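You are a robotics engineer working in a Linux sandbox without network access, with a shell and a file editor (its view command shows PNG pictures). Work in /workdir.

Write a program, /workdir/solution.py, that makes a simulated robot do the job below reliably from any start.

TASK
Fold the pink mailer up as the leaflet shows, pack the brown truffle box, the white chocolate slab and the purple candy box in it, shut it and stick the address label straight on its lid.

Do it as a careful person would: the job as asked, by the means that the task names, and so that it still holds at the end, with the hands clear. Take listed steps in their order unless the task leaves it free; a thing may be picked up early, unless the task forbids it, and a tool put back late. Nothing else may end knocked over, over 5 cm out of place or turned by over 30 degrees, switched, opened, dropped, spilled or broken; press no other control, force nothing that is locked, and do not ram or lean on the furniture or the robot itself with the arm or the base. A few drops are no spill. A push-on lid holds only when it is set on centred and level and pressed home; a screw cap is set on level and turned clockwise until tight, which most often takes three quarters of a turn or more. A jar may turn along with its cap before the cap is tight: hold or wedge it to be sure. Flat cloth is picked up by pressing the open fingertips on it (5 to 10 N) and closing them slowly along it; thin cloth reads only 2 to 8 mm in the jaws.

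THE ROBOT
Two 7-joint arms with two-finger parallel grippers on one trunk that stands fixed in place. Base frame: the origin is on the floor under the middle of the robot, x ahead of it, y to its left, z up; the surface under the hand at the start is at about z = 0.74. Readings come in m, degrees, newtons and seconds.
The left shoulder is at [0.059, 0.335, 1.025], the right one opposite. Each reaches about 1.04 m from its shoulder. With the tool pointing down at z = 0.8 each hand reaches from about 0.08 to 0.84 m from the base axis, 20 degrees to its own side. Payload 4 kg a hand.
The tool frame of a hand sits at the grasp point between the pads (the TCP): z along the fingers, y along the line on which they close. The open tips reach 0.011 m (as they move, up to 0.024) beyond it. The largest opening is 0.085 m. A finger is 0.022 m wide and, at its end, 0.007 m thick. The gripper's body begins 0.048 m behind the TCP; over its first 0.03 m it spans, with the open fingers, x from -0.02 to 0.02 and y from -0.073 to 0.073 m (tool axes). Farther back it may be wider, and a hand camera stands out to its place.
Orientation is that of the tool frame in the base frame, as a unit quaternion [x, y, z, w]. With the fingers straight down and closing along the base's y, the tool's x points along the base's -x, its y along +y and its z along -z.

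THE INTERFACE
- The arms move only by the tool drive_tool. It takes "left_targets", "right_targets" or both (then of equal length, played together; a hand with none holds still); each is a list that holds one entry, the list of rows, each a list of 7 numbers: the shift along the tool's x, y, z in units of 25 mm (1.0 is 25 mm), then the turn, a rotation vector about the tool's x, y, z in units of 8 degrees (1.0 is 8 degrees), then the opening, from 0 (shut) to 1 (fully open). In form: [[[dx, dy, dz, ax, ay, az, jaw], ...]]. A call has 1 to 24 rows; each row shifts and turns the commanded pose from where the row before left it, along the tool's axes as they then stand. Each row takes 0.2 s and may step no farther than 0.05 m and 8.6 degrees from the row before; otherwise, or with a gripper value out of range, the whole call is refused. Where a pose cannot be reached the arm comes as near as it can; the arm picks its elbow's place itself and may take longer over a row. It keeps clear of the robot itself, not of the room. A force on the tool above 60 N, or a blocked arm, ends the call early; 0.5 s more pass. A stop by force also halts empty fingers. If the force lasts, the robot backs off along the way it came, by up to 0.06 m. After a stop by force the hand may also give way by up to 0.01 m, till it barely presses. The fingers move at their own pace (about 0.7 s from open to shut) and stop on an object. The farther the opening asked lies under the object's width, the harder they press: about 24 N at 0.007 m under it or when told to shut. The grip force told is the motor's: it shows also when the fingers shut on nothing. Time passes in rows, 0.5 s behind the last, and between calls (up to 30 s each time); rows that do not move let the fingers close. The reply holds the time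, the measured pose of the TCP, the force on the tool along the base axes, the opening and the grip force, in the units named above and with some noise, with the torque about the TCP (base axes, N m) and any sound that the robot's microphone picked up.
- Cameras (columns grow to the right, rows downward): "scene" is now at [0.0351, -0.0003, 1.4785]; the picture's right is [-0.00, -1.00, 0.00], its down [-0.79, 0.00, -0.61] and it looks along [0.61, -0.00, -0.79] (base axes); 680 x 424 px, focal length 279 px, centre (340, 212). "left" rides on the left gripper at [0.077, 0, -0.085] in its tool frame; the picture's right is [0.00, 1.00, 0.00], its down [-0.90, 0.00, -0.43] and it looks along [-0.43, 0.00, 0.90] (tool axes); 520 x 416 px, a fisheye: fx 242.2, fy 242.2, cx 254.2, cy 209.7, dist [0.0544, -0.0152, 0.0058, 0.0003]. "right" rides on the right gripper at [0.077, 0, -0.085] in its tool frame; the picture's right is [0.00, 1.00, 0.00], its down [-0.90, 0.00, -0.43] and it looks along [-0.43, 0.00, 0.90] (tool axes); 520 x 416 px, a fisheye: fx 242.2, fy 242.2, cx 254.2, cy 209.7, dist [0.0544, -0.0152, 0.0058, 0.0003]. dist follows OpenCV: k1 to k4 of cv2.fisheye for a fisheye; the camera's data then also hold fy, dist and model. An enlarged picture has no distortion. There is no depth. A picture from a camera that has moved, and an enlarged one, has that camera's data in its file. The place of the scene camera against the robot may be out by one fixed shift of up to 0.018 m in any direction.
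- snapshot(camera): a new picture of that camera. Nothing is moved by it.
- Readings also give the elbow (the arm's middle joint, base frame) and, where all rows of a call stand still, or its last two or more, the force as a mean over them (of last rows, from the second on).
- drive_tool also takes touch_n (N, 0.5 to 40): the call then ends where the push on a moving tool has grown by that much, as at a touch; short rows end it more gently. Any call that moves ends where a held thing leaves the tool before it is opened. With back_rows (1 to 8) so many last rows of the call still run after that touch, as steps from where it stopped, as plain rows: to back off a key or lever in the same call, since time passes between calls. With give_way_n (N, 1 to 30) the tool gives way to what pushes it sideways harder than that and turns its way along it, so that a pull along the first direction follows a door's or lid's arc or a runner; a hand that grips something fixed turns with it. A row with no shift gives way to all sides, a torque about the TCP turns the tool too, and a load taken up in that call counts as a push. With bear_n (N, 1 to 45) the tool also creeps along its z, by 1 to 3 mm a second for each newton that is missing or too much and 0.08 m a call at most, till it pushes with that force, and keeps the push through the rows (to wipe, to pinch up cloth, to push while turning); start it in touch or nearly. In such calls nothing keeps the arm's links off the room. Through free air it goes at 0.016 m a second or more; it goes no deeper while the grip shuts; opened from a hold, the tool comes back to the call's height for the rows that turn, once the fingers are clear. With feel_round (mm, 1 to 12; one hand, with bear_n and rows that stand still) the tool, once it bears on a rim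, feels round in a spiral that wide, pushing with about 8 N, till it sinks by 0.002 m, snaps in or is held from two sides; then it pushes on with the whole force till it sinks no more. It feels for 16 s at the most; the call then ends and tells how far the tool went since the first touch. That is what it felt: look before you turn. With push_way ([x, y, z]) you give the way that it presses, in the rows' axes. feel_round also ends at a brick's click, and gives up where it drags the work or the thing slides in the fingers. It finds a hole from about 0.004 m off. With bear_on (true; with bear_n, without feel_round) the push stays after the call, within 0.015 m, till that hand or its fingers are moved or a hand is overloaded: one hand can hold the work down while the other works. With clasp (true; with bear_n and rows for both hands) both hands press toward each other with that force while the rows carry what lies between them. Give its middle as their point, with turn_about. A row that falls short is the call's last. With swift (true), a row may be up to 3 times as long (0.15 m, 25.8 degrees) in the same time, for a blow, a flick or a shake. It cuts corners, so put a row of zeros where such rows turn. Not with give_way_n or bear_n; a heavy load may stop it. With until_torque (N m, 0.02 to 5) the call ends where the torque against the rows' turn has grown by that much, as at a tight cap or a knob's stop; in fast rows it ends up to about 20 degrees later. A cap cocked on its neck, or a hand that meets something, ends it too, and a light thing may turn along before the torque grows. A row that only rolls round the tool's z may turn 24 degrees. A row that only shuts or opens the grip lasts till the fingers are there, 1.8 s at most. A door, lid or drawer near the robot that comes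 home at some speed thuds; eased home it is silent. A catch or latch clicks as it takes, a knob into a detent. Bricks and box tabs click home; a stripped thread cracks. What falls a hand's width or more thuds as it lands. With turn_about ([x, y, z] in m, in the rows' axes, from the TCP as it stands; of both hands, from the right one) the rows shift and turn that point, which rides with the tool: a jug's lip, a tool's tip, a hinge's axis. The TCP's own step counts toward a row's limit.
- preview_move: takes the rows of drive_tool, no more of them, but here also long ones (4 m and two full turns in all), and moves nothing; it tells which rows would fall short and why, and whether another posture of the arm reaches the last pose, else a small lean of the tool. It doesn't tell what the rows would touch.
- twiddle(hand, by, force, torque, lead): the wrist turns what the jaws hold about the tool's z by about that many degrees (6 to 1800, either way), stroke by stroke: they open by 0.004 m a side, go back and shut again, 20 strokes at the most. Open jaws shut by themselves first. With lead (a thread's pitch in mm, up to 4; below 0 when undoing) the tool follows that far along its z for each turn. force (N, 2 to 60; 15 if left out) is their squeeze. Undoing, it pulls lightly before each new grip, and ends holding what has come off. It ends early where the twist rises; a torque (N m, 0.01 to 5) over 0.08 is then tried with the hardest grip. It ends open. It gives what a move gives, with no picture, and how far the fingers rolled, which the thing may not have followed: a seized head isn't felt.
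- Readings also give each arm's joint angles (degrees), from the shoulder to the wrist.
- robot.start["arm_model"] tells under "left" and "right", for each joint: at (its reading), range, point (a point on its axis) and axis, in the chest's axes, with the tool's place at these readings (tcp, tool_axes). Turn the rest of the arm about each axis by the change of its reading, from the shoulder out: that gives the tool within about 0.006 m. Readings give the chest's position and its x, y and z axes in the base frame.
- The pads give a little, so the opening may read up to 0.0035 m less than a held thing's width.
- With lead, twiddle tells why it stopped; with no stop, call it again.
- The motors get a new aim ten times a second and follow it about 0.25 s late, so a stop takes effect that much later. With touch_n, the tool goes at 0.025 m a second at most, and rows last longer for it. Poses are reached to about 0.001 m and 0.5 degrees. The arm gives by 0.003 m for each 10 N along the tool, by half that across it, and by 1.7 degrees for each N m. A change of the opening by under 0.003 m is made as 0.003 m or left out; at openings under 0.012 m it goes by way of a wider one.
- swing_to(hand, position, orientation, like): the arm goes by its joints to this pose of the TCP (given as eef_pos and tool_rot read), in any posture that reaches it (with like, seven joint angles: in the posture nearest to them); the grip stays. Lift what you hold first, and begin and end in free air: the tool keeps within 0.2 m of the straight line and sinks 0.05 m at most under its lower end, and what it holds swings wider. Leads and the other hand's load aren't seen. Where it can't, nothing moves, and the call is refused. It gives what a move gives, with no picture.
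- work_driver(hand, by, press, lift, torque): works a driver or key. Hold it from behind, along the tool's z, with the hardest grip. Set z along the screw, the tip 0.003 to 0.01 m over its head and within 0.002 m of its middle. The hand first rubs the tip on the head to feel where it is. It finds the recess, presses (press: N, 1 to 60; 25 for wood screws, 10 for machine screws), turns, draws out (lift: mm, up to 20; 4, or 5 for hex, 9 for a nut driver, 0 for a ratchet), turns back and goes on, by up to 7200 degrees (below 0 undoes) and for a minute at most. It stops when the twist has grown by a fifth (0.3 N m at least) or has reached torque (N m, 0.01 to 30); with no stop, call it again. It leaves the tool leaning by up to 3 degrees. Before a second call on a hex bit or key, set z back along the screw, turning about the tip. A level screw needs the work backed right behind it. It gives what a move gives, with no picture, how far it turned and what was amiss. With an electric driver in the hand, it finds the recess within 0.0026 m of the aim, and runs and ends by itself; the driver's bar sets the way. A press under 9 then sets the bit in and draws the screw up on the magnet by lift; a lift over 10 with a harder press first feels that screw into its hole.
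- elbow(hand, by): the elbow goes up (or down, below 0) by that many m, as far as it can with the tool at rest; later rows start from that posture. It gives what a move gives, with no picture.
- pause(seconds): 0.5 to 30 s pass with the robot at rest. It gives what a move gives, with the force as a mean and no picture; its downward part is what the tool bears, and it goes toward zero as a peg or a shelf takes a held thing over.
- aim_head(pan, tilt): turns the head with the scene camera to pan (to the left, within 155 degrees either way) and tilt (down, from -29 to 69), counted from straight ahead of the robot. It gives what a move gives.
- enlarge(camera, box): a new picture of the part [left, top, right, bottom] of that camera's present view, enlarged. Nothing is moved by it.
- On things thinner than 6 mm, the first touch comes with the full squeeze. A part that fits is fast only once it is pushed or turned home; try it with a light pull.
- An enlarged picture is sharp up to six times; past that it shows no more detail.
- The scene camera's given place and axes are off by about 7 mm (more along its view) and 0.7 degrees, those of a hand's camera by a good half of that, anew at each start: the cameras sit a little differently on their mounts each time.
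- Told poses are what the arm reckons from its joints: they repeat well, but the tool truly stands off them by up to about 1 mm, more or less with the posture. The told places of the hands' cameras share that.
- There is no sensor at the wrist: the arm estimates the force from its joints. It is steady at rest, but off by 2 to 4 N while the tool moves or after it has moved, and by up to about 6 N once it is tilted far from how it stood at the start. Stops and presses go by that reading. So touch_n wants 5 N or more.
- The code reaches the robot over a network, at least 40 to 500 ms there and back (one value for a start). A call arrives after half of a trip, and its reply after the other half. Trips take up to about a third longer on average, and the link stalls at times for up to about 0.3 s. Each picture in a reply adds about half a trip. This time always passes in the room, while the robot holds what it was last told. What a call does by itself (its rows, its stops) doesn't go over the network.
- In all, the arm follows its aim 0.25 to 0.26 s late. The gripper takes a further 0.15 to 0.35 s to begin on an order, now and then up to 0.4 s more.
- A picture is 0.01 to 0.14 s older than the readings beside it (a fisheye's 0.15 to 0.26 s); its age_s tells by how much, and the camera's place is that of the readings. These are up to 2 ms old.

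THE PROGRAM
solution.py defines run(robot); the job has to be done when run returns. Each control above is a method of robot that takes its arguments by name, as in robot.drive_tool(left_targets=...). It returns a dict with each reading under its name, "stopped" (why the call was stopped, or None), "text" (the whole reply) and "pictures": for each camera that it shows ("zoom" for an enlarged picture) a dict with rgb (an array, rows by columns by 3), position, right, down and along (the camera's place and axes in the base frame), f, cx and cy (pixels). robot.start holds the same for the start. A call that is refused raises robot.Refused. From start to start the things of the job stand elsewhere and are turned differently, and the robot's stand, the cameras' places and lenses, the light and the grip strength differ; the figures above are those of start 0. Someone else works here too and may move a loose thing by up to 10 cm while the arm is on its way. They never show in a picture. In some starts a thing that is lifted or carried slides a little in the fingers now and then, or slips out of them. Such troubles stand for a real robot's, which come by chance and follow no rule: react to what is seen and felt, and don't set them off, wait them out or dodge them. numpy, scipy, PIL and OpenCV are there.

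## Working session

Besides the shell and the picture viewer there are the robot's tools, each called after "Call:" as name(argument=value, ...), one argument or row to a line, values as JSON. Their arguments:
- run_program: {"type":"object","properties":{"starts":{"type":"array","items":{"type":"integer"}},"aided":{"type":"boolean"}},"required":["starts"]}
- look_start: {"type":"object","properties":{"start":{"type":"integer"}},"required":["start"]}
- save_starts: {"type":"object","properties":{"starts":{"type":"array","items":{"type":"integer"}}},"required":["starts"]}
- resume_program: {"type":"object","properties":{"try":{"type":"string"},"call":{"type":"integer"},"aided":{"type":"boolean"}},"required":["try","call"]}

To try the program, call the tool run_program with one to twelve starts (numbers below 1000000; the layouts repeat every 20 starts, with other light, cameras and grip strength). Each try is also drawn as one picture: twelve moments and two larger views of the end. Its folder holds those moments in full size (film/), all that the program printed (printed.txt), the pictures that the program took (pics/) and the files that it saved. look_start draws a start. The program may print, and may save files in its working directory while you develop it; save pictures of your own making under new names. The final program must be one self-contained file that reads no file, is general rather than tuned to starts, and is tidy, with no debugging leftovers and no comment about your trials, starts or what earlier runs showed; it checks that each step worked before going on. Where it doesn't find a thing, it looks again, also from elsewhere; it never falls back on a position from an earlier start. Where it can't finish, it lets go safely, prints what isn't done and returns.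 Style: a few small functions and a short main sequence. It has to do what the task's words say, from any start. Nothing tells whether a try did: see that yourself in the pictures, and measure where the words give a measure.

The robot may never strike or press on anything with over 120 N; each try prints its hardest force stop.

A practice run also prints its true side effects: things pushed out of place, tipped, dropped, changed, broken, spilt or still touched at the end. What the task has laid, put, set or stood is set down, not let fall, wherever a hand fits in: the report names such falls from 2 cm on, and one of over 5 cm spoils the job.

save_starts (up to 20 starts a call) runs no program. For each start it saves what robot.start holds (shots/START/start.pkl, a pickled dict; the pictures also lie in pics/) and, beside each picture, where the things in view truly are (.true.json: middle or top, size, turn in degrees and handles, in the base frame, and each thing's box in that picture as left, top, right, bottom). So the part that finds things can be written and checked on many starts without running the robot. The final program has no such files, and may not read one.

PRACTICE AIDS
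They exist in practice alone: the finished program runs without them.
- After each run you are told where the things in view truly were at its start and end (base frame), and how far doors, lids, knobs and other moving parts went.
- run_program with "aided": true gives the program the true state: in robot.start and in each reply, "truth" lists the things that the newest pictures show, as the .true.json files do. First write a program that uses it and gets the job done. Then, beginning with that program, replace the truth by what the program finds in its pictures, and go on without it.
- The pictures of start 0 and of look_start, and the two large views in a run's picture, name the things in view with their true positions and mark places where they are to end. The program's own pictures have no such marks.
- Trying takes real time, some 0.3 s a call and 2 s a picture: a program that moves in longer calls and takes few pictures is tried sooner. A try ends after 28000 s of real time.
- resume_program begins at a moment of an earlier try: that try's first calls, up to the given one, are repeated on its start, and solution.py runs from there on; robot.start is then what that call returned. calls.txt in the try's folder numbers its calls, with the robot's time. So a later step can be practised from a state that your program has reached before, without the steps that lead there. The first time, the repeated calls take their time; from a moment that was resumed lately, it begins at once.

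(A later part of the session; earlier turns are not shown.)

View /workdir/pics/s.png

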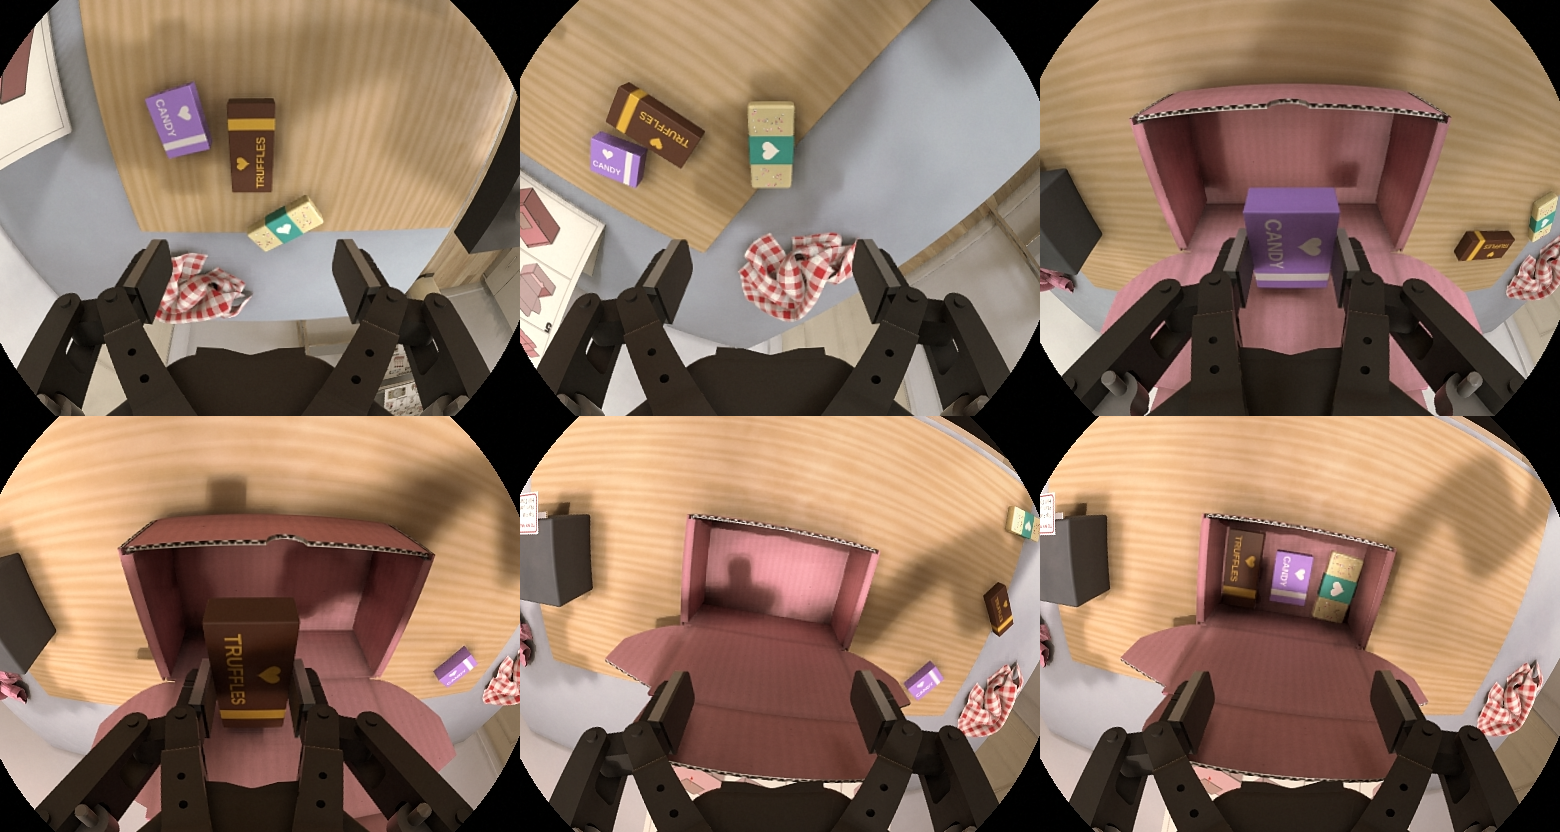

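```bash
cd /workdir; cat mk.sh; cat src/a_motion.py
```

```text
#!/bin/bash
cd /workdir; cat src/[a-c]_*.py dev/dbg.py "$@" > solution.py; python3 -c "import ast;ast.parse(open('solution.py').read())"
import re

import cv2
import numpy as np
from scipy.spatial.transform import Rotation

HANDS = ("left", "right")
DOWN = np.diag([-1.0, 1.0, -1.0])
TIP = 0.024                                   # shut fingertips beyond the TCP
OPEN = 0.085
SIDE = {"left": 1, "right": -1}
POSTURE = [-10, 25, -40, 85, 15, 80, 55]      # elbow up and out, wrist far from its stops
LOWEST_ROLL = {"left": -40.0, "right": -320.0}  # each wrist rolls through one turn from here


class Failed(Exception):
    """A step did not work and cannot be mended."""


def vec(*a):
    return np.array(a, float)


def unit(deg):
    return vec(np.cos(np.radians(deg)), np.sin(np.radians(deg)), 0)


def turn(axis, deg):
    return Rotation.from_rotvec(np.radians(deg) * np.asarray(axis, float)).as_matrix()


def rz(deg):
    return turn((0, 0, 1), deg)


def wrap(deg, period=360):
    return (deg + period / 2) % period - period / 2


def other(hand):
    return HANDS[hand == "left"]


def attitude(roll, lean=0.0, toward=0.0):
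    """Tool pointing down, rolled about the vertical, its wrist then leant toward an azimuth."""
    return turn(unit(toward + 90), lean) @ rz(roll) @ DOWN


def split_attitude(hand, R):
    """The lean (rotation vector) and the roll of an attitude, in degrees."""
    axis = np.cross((0, 0, 1), -R[:, 2])
    lean = axis / (np.linalg.norm(axis) + 1e-12) * np.degrees(np.arccos(np.clip(-R[2, 2], -1, 1)))
    flat = turn(lean, -1) @ R @ DOWN
    low = LOWEST_ROLL[hand]
    return lean, (np.degrees(np.arctan2(flat[1, 0], flat[0, 0])) - low) % 360 + low


def finger_reach(width):
    """How far the fingertips reach beyond the TCP at an opening."""
    return float(np.interp(width, [0, .02, .034, .05, .065, .075, .085],
                           [.024, .0238, .023, .0208, .0176, .0147, .011]))


def shoulder(hand):
    return vec(0.059, 0.335 * SIDE[hand], 1.025)


def strain(hand, wrist, near=0.29, far=0.69):
    """How far a wrist is from the span of distances to its shoulder in which the arm moves freely."""
    reach = np.linalg.norm(wrist - shoulder(hand))
    return max(near - reach, 0, reach - far)


def wrist_at(pose):
    return pose[0] - 0.334 * pose[1][:, 2]


def viewing(hand, point, roll, distance):
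    """An easy pose from which a hand's camera sees a point at a distance, clear of the open fingers."""
    x, y, _ = shoulder(hand) - point
    attitudes = [attitude(roll, lean, np.degrees(np.arctan2(y, x))) for lean in sorted(range(-20, 41, 4), key=abs)]
    poses = [(point - R @ (distance * vec(-0.225, 0, 0.974) + (0.077, 0, -0.109)), R, OPEN) for R in attitudes]
    return min(poses, key=lambda pose: strain(hand, wrist_at(pose), 0.47, 0.68))


class Frame:
    """A level frame on the board; it turns poses given in it into base-frame poses."""

    def __init__(self, origin, yaw):
        self.origin, self.yaw, self.R = np.array(origin, float), yaw, rz(yaw)

    def point(self, *p):
        return self.origin + self.R @ vec(*p)

    def local(self, p):
        return (np.asarray(p) - self.origin) @ self.R

    def pose(self, p, R, width=None, spot=(0, 0, TIP)):
        """The pose that puts a spot of the tool (its shut tip, by default) at p."""
        R = self.R @ R
        return self.point(*p) + R @ (vec(0, 0, TIP) - spot), R, width


class Arms:
    """Moves the hands through poses (tip point, attitude, opening) and keeps the readings."""

    def __init__(self, robot):
        self.robot, self.read, self.aim, self.clicks = robot, {}, {}, 0
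        self.note(robot.pause(seconds=0.5))
        for hand in HANDS:
            self.aim[hand] = (self.tip(hand), self.rot(hand), min(OPEN, self.width(hand)))

    def note(self, reply):
        self.read.update(reply)
        self.clicks += reply["text"].count("click")
        return reply

    def rot(self, hand):
        return Rotation.from_quat(self.read[hand + "_tool_rot"]).as_matrix()

    def tip(self, hand):
        return self.read[hand + "_eef_pos"] + TIP * self.rot(hand)[:, 2]

    def width(self, hand):
        return self.read[hand + "_gripper_width"]

    def force(self, hand):
        return vec(*self.read[hand + "_contact_force"])

    def steps(self, hand, way, step, swing):
        out, (p, R, width) = [], self.aim[hand]
        for goal in way:
            p1, R1, width = (new if new is not None else old for new, old in zip(goal, (p, R, width)))
            (lean, roll), (lean1, roll1) = split_attitude(hand, R), split_attitude(hand, R1)
            angle = np.hypot(np.linalg.norm(lean1 - lean), roll1 - roll)
            n = int(np.ceil(max(np.linalg.norm(p1 - p) / step, angle / swing, 1) - 1e-6))
            for t in np.arange(1, n + 1) / n:
                out.append((p + t * (p1 - p),
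                            turn(lean + t * (lean1 - lean), 1) @ rz(roll + t * (roll1 - roll)) @ DOWN, width))
            p, R = p1, R1
        return out

    def rows(self, hand, steps):
        out = []
        for p1, R1, width in steps:
            p, R, _ = self.aim[hand]
            shift = R.T @ (p1 - TIP * R1[:, 2] - p + TIP * R[:, 2]) / 0.025
            spin = Rotation.from_matrix(R.T @ R1).as_rotvec(degrees=True) / 8
            out.append([float(x) for x in (*shift, *spin, width / OPEN)])
            self.aim[hand] = (p1, R1, width)
        return out

    def move(self, ways, step=0.04, carrying=False, **options):
        """Plays a list of poses for each hand named; tells whether they all ran to their end."""
        swing = 20 if options.get("swift") else 7.5
        plans = {hand: self.steps(hand, way, step, swing) for hand, way in ways.items()}
        count = max(map(len, plans.values()))
        plans = {hand: plan + plan[-1:] * (count - len(plan)) for hand, plan in plans.items()}
        for first in range(0, count, 24):
            targets = {hand + "_targets": [self.rows(hand, plan[first:first + 24])] for hand, plan in plans.items()}
            reply = self.note(self.robot.drive_tool(**targets, **options))
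            halted = [h for h in HANDS if reply["stopped"] or h + " hand out of reach" in reply["text"]]
            for hand in halted:
                self.aim[hand] = (self.tip(hand), self.rot(hand), self.aim[hand][2])
            if "left the tool" in (reply["stopped"] or "") and not carrying:
                row = first + int(re.search(r"row (\d+)", reply["stopped"]).group(1)) - 1
                return self.move({hand: plan[row:] for hand, plan in plans.items()}, step, **options)
            if halted:
                return False
        return True

    def go(self, hand, *way, **options):
        return self.move({hand: way}, **options)

    def settle(self, hand, pose):
        """Swings a hand to a pose, its arm into the posture from which all later poses can be reached."""
        p, R, _ = pose
        self.note(self.robot.swing_to(hand=hand, position=(p - TIP * R[:, 2]).tolist(),
                                      orientation=Rotation.from_matrix(R).as_quat().tolist(), like=POSTURE))
        self.aim[hand] = (self.tip(hand), self.rot(hand), self.aim[hand][2])

    def grip(self, hand, width):
        self.go(hand, (None, None, width))
        return self.width(hand)

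    def shifted(self, hand, by, width=None):
        return self.aim[hand][0] + by, None, width

    def backed(self, hand, by, width=None):
        """The present pose, drawn back along the fingers."""
        return self.shifted(hand, -by * self.aim[hand][1][:, 2], width)
```

```bash
cd /workdir; cat src/b_fold.py
```

```text
# The mailer's frame: origin under the middle of its floor, x toward the lid, y to the left.
CARD = 0.003
HALF_X, HALF_Y = 0.0565, 0.093        # hinges round the floor
WALL, BACK, LID, FLAP = 0.0625, 0.0635, 0.109, 0.056
OUTER, RIM, INNER = 0.063, 0.007, 0.061
EAR_Y, WING_Y = 0.090, 0.082
SCOOP = 0.05                          # opening while one finger works on an edge

HOME = Frame((0, 0, 0), 0)

# Room that the card, and a hand at work on it, take on the board: rectangles (x0, y0, x1, y1).
BLANK = [(-0.1, -0.14, 0.116, 0.14), (-0.057, -0.227, 0.057, 0.227), (0.12, -0.135, 0.21, 0.135),
         (0.2, -0.078, 0.285, 0.078)]
FLAP_ROOM = BLANK + [(0.28, 0.03, 0.335, 0.06), (-0.16, -0.12, -0.1, 0.0)]
SIDE_ROOM = {"left": [(-0.057, -0.227, 0.057, 0.227), (-0.035, 0.2, -0.005, 0.278), (-0.11, 0.09, 0.11, 0.19),
                      (0.03, -0.24, 0.13, -0.09)],
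             "right": [(-0.057, -0.227, 0.057, 0.1), (-0.05, -0.36, 0.01, -0.2), (-0.11, -0.31, 0.13, -0.09)]}


class Hinge(Frame):
    """A level crease: x runs out along the flat panel; lean is outward, roll is +-90 (jaws across it)."""

    def __init__(self, box, x, y, outward, roll):
        super().__init__(box.point(x, y, CARD / 2), box.yaw + outward)
        self.roll = roll

    def at(self, xz, lean, width, spot=(0, 0, TIP)):
        return self.pose((xz[0], 0, xz[1]), attitude(self.roll, lean), width, spot)

    def pad(self, xz, lean, depth=0.0, width=SCOOP, finger=1):
        """The pad of the outer finger (or the inner one, -1) at xz, that far up from its tip."""
        return self.at(xz, lean, width, (0, -finger * np.sign(self.roll) * width / 2, finger_reach(width) - depth))

    def pinch(self, angle, radius=0.03, width=0.0, base=(0, 0)):
        return self.at(base + polar(radius, angle), 90 - angle, width)

    def behind(self, angle, lean, gap=0.0, radius=0.05):
        """The shut fingertip against the outside of the panel, when that stands at this angle."""
        back, up = (np.interp(angle, [90, 170], ends) for ends in ([0.0075, 0.002], [0.005, 0.001]))
        return self.at(polar(radius, angle) + polar(back + gap, angle - 90), lean, 0, (0, 0, TIP - up))


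def polar(radius, deg):
    return radius * unit(deg)[:2]


def stay(pose, seconds):
    return [pose] * round(seconds / 0.2)


def fly(arms, ways):
    """Quick moves through free air."""
    return arms.move({hand: [*way, way[-1]] for hand, way in ways.items()}, step=0.1, swift=True)


def raised(pose, by):
    return (pose[0] + (0, 0, by), *pose[1:])


def parked(hand):
    side = SIDE[hand]
    return vec(0.52, 0.40 * side, 0.97), attitude(135 * side), None


def pressing(pose):
    """The rows that bring a shut fingertip down on the card and load it."""
    return [raised(pose, z) for z in (0.012, 0.002, -0.008)]


def let_go(arms, hand, back=0.045):
    return [*stay((None, None, 0.03), 0.8), arms.backed(hand, back)]


def roomy(scene, shape, x, y, yaw, turns=(0,), poses=()):
    """The place near a wanted one where a shape keeps clear of the things about and the hands reach their poses."""
    things, shape = scene.obstacles(), np.array(shape)

    def cost(box):
        local = box.local(things)[:, None, :2]
        clear = np.maximum(shape[:, :2] - local, local - shape[:, 2:]).max(axis=2).min()
        short = sum(strain(hand, box.point(*wrist_at(pose))) + 3 * max(0, scene.middle[0] - 0.212 - box.point(*pose[0])[0])
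                    + max(0, box.point(*wrist_at(pose))[0] - scene.middle[0] - 0.2)
                    for hand, pose in poses)
        return np.linalg.norm(box.origin[:2] - (x, y)) + 0.002 * abs(box.yaw - yaw) + 4 * short - 12 * min(clear, 0.012)
    shifts = np.arange(-0.1, 0.101, 0.01)
    return min((Frame((x + dx, y + dy, scene.top), yaw + by) for dx in shifts for dy in shifts for by in turns), key=cost)


def way_to(scene, shape, box, goal):
    """Places by which the card slides and turns to a goal."""
    count = int(abs(goal.yaw - box.yaw) / 15) + 2
    return [roomy(scene, shape, *(box.origin + t * (goal.origin - box.origin))[:2], box.yaw + t * (goal.yaw - box.yaw))
            for t in np.arange(1, count) / count] + [goal]


def lift_edge(arms, hand, hinge, length, push, hold=None):
    """Pushes on a flat panel's edge and takes it up by friction, which leaves it bent up."""
    floor, reach = -CARD / 2 - 0.001, length - push
    start = hinge.pad((length + 0.007, floor), 8)
    arms.move({hand: [raised(start, z) for z in (0.009, 0.003, 0)], **({other(hand): pressing(hold)} if hold else {})})
    arms.go(hand, hinge.pad((reach, floor), 8),
            *[hinge.pad(polar(reach, t) * (1, 1.05) - (0, CARD / 2), 8) for t in (5, 10, 16, 23, 30, 37, 44, 51)], step=0.007)
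    arms.log("lift")  #dev


def scoop(arms, hand, hinge, length, angle):
    """Gets a finger under a lifted panel, raises it to an angle and pinches it."""
    lean = max(90 - angle - 2, 20)
    under = [hinge.pad(polar(length - 0.0025, t), max(min(lean, 78 - t), 90 - angle - 2), np.interp(t, [20, 70], [0.014, 0.026]))
             for t in np.linspace(20, angle - 12, 2 + (angle > 60) * 3)]
    arms.go(hand, hinge.pad((length - 0.011, 0.044), 14), hinge.pad((length + 0.008, 0.028), (14 + lean) / 2),
            hinge.pad((length + 0.005, 0.006), lean), *under,
            hinge.pinch(angle, length - 0.028, 0.02), *stay(hinge.pinch(angle, length - 0.028), 0.6), step=0.02)
    arms.log("pinch")  #dev
    return arms.width(hand) > 0.0015


def take_edge(arms, hand, hinge, length, push, angle, what, hold=None):
    """Takes a flat panel up by its edge into a pinch, while the other hand holds the card down."""
    start = hinge.pad((length + 0.007, 0), 8)
    for more in (0, 0.004, 0.007):
        fly(arms, {hand: [raised(start, 0.07), raised(start, 0.03)], **({other(hand): [raised(hold, 0.02)]} if hold and not more else {})})
        lift_edge(arms, hand, hinge, length, push + more, None if more else hold)
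        if scoop(arms, hand, hinge, length, angle):
            return
        arms.go(hand, arms.backed(hand, 0.05, SCOOP))
    raise Failed("no hold on " + what)


def side_hold(box, x, y):
    """The right hand's shut tip on the near side panel, leaning out, and toward the lid if it is short of room."""
    poses = [box.pose((x, y, 0), attitude(-90, lean, toward), 0) for lean, toward in ((26, 90), (28, 70), (31, 55))]
    return min(poses, key=lambda pose: strain("right", wrist_at(pose)))


def swung_lid(box, wall, lid, flap):
    """The hand that pinches the flap, for angles of the back wall, the lid and the flap."""
    return Hinge(box, HALF_X, 0.05, 0, 90).pinch(wall + lid + flap, FLAP - 0.028, 0, polar(BACK, wall) + polar(LID, wall + lid))


def turn_blank(arms, scene, box):
    """Raises the front wall, and by it turns the blank till its lid lies to the left."""
    box = Frame(box.origin, 90 + wrap(box.yaw - 90))
    hand = min(HANDS[::-1], key=lambda hand: strain(hand, wrist_at(Hinge(box, -HALF_X, 0, 180, 90).pad((WALL, 0), 20)))
               + 0.01 * (hand == "right" and not -20 < box.yaw < 120))
    roll = min((-90, 90), key=lambda roll: max(abs(yaw + 180 + roll - 360 * (hand == "right" or roll > 0) - 150 * SIDE[hand])
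                                               for yaw in (box.yaw, 90)))
    holder, y = other(hand), 0.03 * SIDE[hand]
    toward = box.yaw + np.clip(wrap(90 * SIDE[holder] - box.yaw), -90, 90)
    hold = box.point(0.01, y, 0) + 0.01 * unit(toward), attitude(toward, 47, toward), 0
    hinge = Hinge(box, -HALF_X, y, 180, roll)
    start = hinge.pad((WALL + 0.007, 0), 8)
    arms.expect("FW LFE RFE")  #dev
    fly(arms, {holder: [raised(hold, 0.12)], hand: [raised(start, 0.15)]})
    take_edge(arms, hand, hinge, WALL, 0.011, 76, "the front wall", hold)
    fly(arms, {holder: [arms.backed(holder, 0.06), parked(holder)]})
    poses = [("left", swung_lid(HOME, 92, 10, -2)), ("right", HOME.pose((-0.015, 0.15, 0), attitude(-90, 28, 70))),
             ("right", front_grip(HOME, 62, 0, 0.06)), (hand, Hinge(HOME, -HALF_X, y, 180, roll).pinch(88))]
    goal = roomy(scene, FLAP_ROOM, 0.55, scene.middle[1] - 0.06, 90, (-30, -20, -10, 0, 10, 20), poses)
    places = way_to(scene, BLANK, box, goal)
    arms.expect_none(places, BLANK)  #dev

    def pinch(place, angle):
        return Hinge(place, -HALF_X, y, 180, roll).pinch(angle, WALL - 0.028)
    arms.go(hand, pinch(box, 104), *[pinch(place, 104) for place in places], *stay(pinch(goal, 104), 2.6 - 0.4 * len(places)),
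            pinch(goal, 88), *stay((None, None, 0.03), 0.8), raised(pinch(goal, 88)[:2] + (0.03,), 0.06), step=0.03)
    arms.log("turned")  #dev
    return Frame(goal.point(0.015, 0, 0), goal.yaw)


def raise_back(arms, box):
    """Takes the lid up by its flap, then creases the back wall so far over that it stays upright."""
    y, hold = 0.05, side_hold(box, -0.015, 0.15)
    flap, back = Hinge(box, HALF_X + BACK + LID, y, 0, 90), Hinge(box, HALF_X, y, 0, 90)
    start = flap.pad((FLAP + 0.007, 0), 8)
    arms.expect("TF L BW LLW RLW LBE RBE", FW=60)  #dev
    fly(arms, {"right": [raised(hold, 0.10)], "left": [raised(start, 0.12)]})
    take_edge(arms, "left", flap, FLAP, 0.012, 48, "the flap", hold)
    arms.go("left", *[swung_lid(box, 92 * t, 10 * min(1, 4 * t), 48 - 50 * t) for t in np.linspace(0, 1, 13)[1:]],
            *stay(swung_lid(box, 92, 10, -2), 2.0))
    arms.log("swing")  #dev
    arms.sweep((60,75,92), "right")  #dev
    arms.go("left", *[swung_lid(box, wall, 10, 0) for wall in (82, 73, 64)], *stay((None, None, 0.03), 0.8))
    arms.expect("", BW=56, TF=10)  #dev
    fly(arms, {"left": [arms.backed("left", 0.05), back.at((0.23, 0.2), 45, 0), back.at((0.17, 0.095), 63, 0)]})
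    arms.log("rest1")  #dev

    def behind(angle, gap=0.0):
        return back.behind(angle, np.interp(angle, [60, 90, 140, 170], [64, 52, 26, 10]), gap, np.interp(angle, [70, 125], [0.059, 0.05]))
    arms.sweep(range(60, 171, 10), "right")  #dev
    arms.go("left", behind(55, 0.01), *[behind(t) for t in (*range(60, 140, 10), *range(140, 169, 4))])
    arms.log("peak")  #dev
    peak = 178
    arms.go("left", *[behind(t) for t in np.linspace(168, peak, 7)], *stay(behind(peak), 3.4))
    arms.log("held")  #dev
    arms.go("left", *[behind(t) for t in np.linspace(peak, 90, 7)[1:]], back.at((0.08, 0.08), 50, 0))
    arms.log("rest")  #dev
    arms.expect("", BW=90, L=0, FW=50, LBE=-42, RBE=-42)  #dev


def front_grip(box, angle=90, width=0.0, back=0.0):
    """The right hand on the front wall, on its own side of the notch and leaning to that side."""
    R = turn((0, 1, 0), angle - 90) @ attitude(-90, 23, -90)
    x, z = polar(0.038, angle)
    return box.pose(vec(-HALF_X - x, -0.048, z + CARD / 2) - back * R[:, 2], R, width)


def side_grip(box, hand="left", width=0.0, x=-0.025, z=0.026, lean=12):
    """A hand astride the double wall on its side."""
    return box.pose((x, SIDE[hand] * (HALF_Y - RIM / 2), z), attitude(0, lean, 180), width)


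def slide_for(arms, scene, box, worker, grip):
    """Slides the box in one hand's grip to where the other hand has room to work."""
    side, hand = SIDE[worker], other(worker)
    poses = [(hand, grip(HOME)), (worker, HOME.pose((0.02, 0.06 * side, 0.02), attitude(0, 34, 145 * side))),
             (worker, HOME.pose((-0.09, 0.12 * side, 0.02), attitude(0, 20, 90 * side))),
             (worker, HOME.pose((-0.02, 0.08 * side, 0.1), attitude(0, 14, -90 * side))), (worker, side_grip(HOME, worker, 0, 0.03, 0.02, 40))]
    goal = roomy(scene, SIDE_ROOM[worker], 0.45, scene.middle[1] + 0.04 - 0.045 * side, 3 * side, (0, 9 * side, -6 * side), poses)
    shape = BLANK[:2] if worker == "left" else SIDE_ROOM[worker][:1]
    places = way_to(scene, shape, box, goal)
    arms.expect_none(places, shape)  #dev
    arms.go(hand, *[grip(place) for place in places], raised(grip(goal), -0.009), step=0.03)
    arms.log("carried")  #dev
    return goal


def take_front(arms, scene, box):
    """Pinches the front wall, stands it up and turns the box by it till the lid is at the far side."""
    fly(arms, {"left": [box.pose((0.24, 0.06, 0.16), attitude(90, 25, 0), 0)],
               "right": [arms.backed("right", 0.07), *[front_grip(box, 62, 0.04, back) for back in (0.08, 0.045)]]})
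    arms.settle("left", parked("left"))
    arms.expect("FW")  #dev
    arms.go("right", front_grip(box, 62, 0.04), *stay(front_grip(box, 62), 1.0))
    arms.log("pinch")  #dev
    if not 0.0015 < arms.width("right") < 0.005:
        raise Failed("no hold on the front wall")
    return slide_for(arms, scene, box, "left", front_grip)


def take_side(arms, scene, box):
    """Takes the box over by its finished left wall and makes room for the right hand."""
    arms.expect("FW LOW LWT LIW LFE LBE RFE RBE")  #dev
    arms.go("left", *stay(side_grip(box), 0.8))
    arms.log("astride")  #dev
    if not 0.007 < arms.width("left") < 0.013:
        raise Failed("no hold on the left wall")
    release(arms, box, "right")
    return slide_for(arms, scene, box, "right", side_grip)


def release(arms, box, hand):
    """Opens a hand that holds a wall and takes it up and out to its side."""
    side = SIDE[hand]
    arms.expect("FW LFE LBE RFE RBE LOW LWT LIW ROW RWT RIW")  #dev
    arms.go(hand, arms.shifted(hand, (0, 0, 0.009)), *stay((None, None, 0.025), 0.6), arms.backed(hand, 0.04), arms.backed(hand, 0.085))
    fly(arms, {hand: [box.pose((-0.04, 0.18 * side, 0.13), attitude(20 * side, 20, 100 * side), 0)]})


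def fold_ears(arms, box, hand):
    """Turns in the two ears on a hand's side, each so far that it springs back to a right angle."""
    side = SIDE[hand]

    def behind(end, angle):
        along, across = turn((0, 0, end * side), angle) @ (0, side, 0), turn((0, 0, end * side), angle) @ (end, 0, 0)
        c, s = np.abs(unit(angle)[:2])
        p = vec(end * HALF_X, side * EAR_Y, 0.023) + np.interp(angle, [30, 80], [0.043, 0.038]) * along + (CARD / 2 + 0.011 * c + 0.0065 * s) * across
        lean, toward = (np.interp(angle, [70, 110, 160], v) for v in ([44, 38, 34], [92, 125, 145])) if end > 0 else (20, 90)
        return box.pose(p, attitude(12 * side, lean, toward * side), 0, (0, 0, TIP - 0.004))

    def at(x, y, z, lean, toward=90, roll=12):
        return box.pose((x, y * side, z), attitude(roll * side, lean, toward * side), 0)
    c = hand[0].upper()  #dev
    arms.expect("FW")  #dev
    fly(arms, {hand: [at(0.04, 0.2, 0.14, 30, 90, 25), at(0.115, 0.16, 0.1, 40, 85, 12)]})
    arms.go(hand, at(0.115, 0.125, 0.065, 43, 85), at(0.115, 0.11, 0.022, 43, 85))
    arms.expect(f"FW {c}BE")  #dev
    arms.go(hand, *[behind(1, t) for t in np.linspace(-20, 172, 10)])
    arms.log("ear", [hand])  #dev
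    arms.go(hand, *stay(behind(1, 168), 2.6), *[behind(1, t) for t in (120, 90, 60)], at(0, 0.16, 0.045, 25), at(-0.1, 0.165, 0.035, 20))
    arms.expect(f"FW {c}FE", **{c + "BE": 88})  #dev
    arms.go(hand, *[behind(-1, t) for t in np.linspace(-35, 160, 10)])
    arms.log("ear", [hand])  #dev
    arms.go(hand, *stay(behind(-1, 160), 2.2), *[behind(-1, t) for t in (120, 90, 60)], at(0, 0.15, 0.05, 22))
    arms.expect("FW", **{c + "FE": 88})  #dev
    arms.log("eared", [hand])  #dev


def side_hinge(box, hand, y=HALF_Y):
    side = SIDE[hand]
    return Hinge(box, -0.02, side * y, 90 * side, -90 * side)


def raise_side(arms, box, hand):
    """Takes a side panel up by its edge and creases its outer wall."""
    inner, outer = side_hinge(box, hand, HALF_Y + OUTER + RIM), side_hinge(box, hand)
    c = hand[0].upper()  #dev
    arms.expect(f"FW {c}IW {c}WT {c}OW")  #dev
    take_edge(arms, hand, inner, INNER, 0.009, 48, "a side wall")

    def swung(wall, panel):
        return outer.pinch(panel, INNER - 0.028, 0, polar(OUTER + RIM - 0.004 * min(1, wall / 30), wall))
    arms.go(hand, *[swung(t, np.interp(t, [0, 45, 90], [48, 82, 94])) for t in np.linspace(0, 88, 11)[1:]],
            *stay(swung(88, 94), 1.0), swung(75, 86), swung(60, 76), *stay((None, None, 0.03), 0.8))
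    arms.log("up", [hand])  #dev
    arms.go(hand, arms.backed(hand, 0.045))
    arms.expect(f"FW {c}IW", **{c + "OW": 45, c + "IW": 18})  #dev


def roll_side(arms, box, hand):
    """Rolls a raised side wall over the ears and squeezes it; tells whether it lies double."""
    outer = side_hinge(box, hand)
    c = hand[0].upper()  #dev
    arms.go(hand, outer.at((0.1, 0.14), 20, 0), outer.at((0.12, 0.07), 45, 0), outer.behind(35, 52, 0.008))
    arms.expect(f"FW {c}IW {c}WT {c}OW {c}FE")  #dev

    def inner_pad(*way):
        return [outer.pad((x, z), lean, 0, width, -1) for x, z, lean, width in way]
    arms.go(hand, *[outer.behind(t, np.interp(t, [40, 90], [52, 20])) for t in (45, 55, 65, 75, 85, 90)],
            *inner_pad((0.007, 0.06, 22, 0.012), (0.007, 0.066, 22, 0.03), (0.007, 0.072, 22, 0.045), (0.007, 0.076, 22, 0.05),
                       (0.007, 0.078, 22, 0.05)))
    arms.log("outer", [hand])  #dev
    arms.go(hand, *inner_pad((-0.008, 0.088, 26, 0.05), (-0.025, 0.088, 30, 0.05), (-0.038, 0.076, 30, 0.05),
                             (-0.042, 0.062, 22, 0.049), (-0.041, 0.044, 13, 0.045), (-0.036, 0.027, 5, 0.039),
                             (-0.032, 0.014, 0, 0.035)), step=0.01)
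    arms.log("down", [hand])  #dev
    for start in (0.035, 0.026, 0.022):
        # the fingers rise as they shut, which lifts the tabs over the floor
        arms.go(hand, *[outer.at((0.002 - max(width, 0.011) / 2, z), 0, width) for width, z in
                        zip(np.linspace(start, 0, 7), np.linspace(0.014, 0.028, 7))], outer.at((-RIM / 2, 0.028), 0, 0),
                *stay(outer.at((-RIM / 2, 0.021), 0, 0), 0.4))
        arms.log("squeeze", [hand])  #dev
        if arms.width(hand) < 0.012:
            return True
        arms.go(hand, *stay((None, None, 0.028), 0.6), outer.at((-0.012, 0.014), 0, 0.028))
    return False


def latch_side(arms, box, hand):
    """Guides the rolled wall between the fingers and presses on its rim with the palm; tells whether its tabs click."""
    def leant(z, width):
        return side_grip(box, hand, width, 0.03, z, 40)
    c = hand[0].upper()  #dev
    arms.expect(f"FW {c}IW {c}WT {c}OW {c}FE {c}BE", **{c + "OW": 90, c + "IW": 90, c + "WT": 90})  #dev
    clicks = arms.clicks
    arms.go(hand, *stay((None, None, 0.015), 0.4), side_grip(box, hand, 0.015, 0.005, 0.026, 20))
    for width in (0.0095, 0.0088, 0.0099, 0.008):
        arms.go(hand, *stay(leant(0.028, 0.015), 0.6), *stay(leant(0.026, width), 0.8),
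                *[leant(z, width) for z in (0.016, 0.01, 0.004, -0.001, -0.006, -0.006)])
        arms.log("palm", [hand])  #dev
        arms.clicks += arms.fake  #dev
        if arms.clicks > clicks:
            break
    arms.go(hand, leant(0.01, width), *stay(leant(0.024, 0.025), 0.4), side_grip(box, hand, 0.025))
    return arms.clicks > clicks


def fold_side(arms, scene, box, hand):
    fold_ears(arms, box, hand)
    box = scene.find_box(box)
    raise_side(arms, box, hand)
    for attempt in range(2):
        box = scene.find_box(box)
        if roll_side(arms, box, hand) and latch_side(arms, box, hand):
            return box
        arms.go(hand, *stay((None, None, 0.03), 0.6), arms.shifted(hand, (0, 0, 0.09)))
    raise Failed("a side wall did not lock")


def fold_box(arms, scene):
    box = turn_blank(arms, scene, scene.find_box())
    fly(arms, {"left": [viewing("left", box.point(0.1, 0, 0), box.yaw + 90, 0.34)], "right": [parked("right")]})
    box = scene.find_box(box, "turned")
    raise_back(arms, box)
    box = fold_side(arms, scene, scene.find_box(take_front(arms, scene, scene.find_box(box))), "left")
    box = fold_side(arms, scene, scene.find_box(take_side(arms, scene, box)), "right")
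    release(arms, box, "right")
    fly(arms, {"right": [parked("right")]})
    goal = Frame((0.47, scene.middle[1], scene.top), 0)
    arms.go("left", side_grip(box), side_grip(goal), step=0.03)
    box = scene.find_box(goal)
    release(arms, box, "left")
    return box
```

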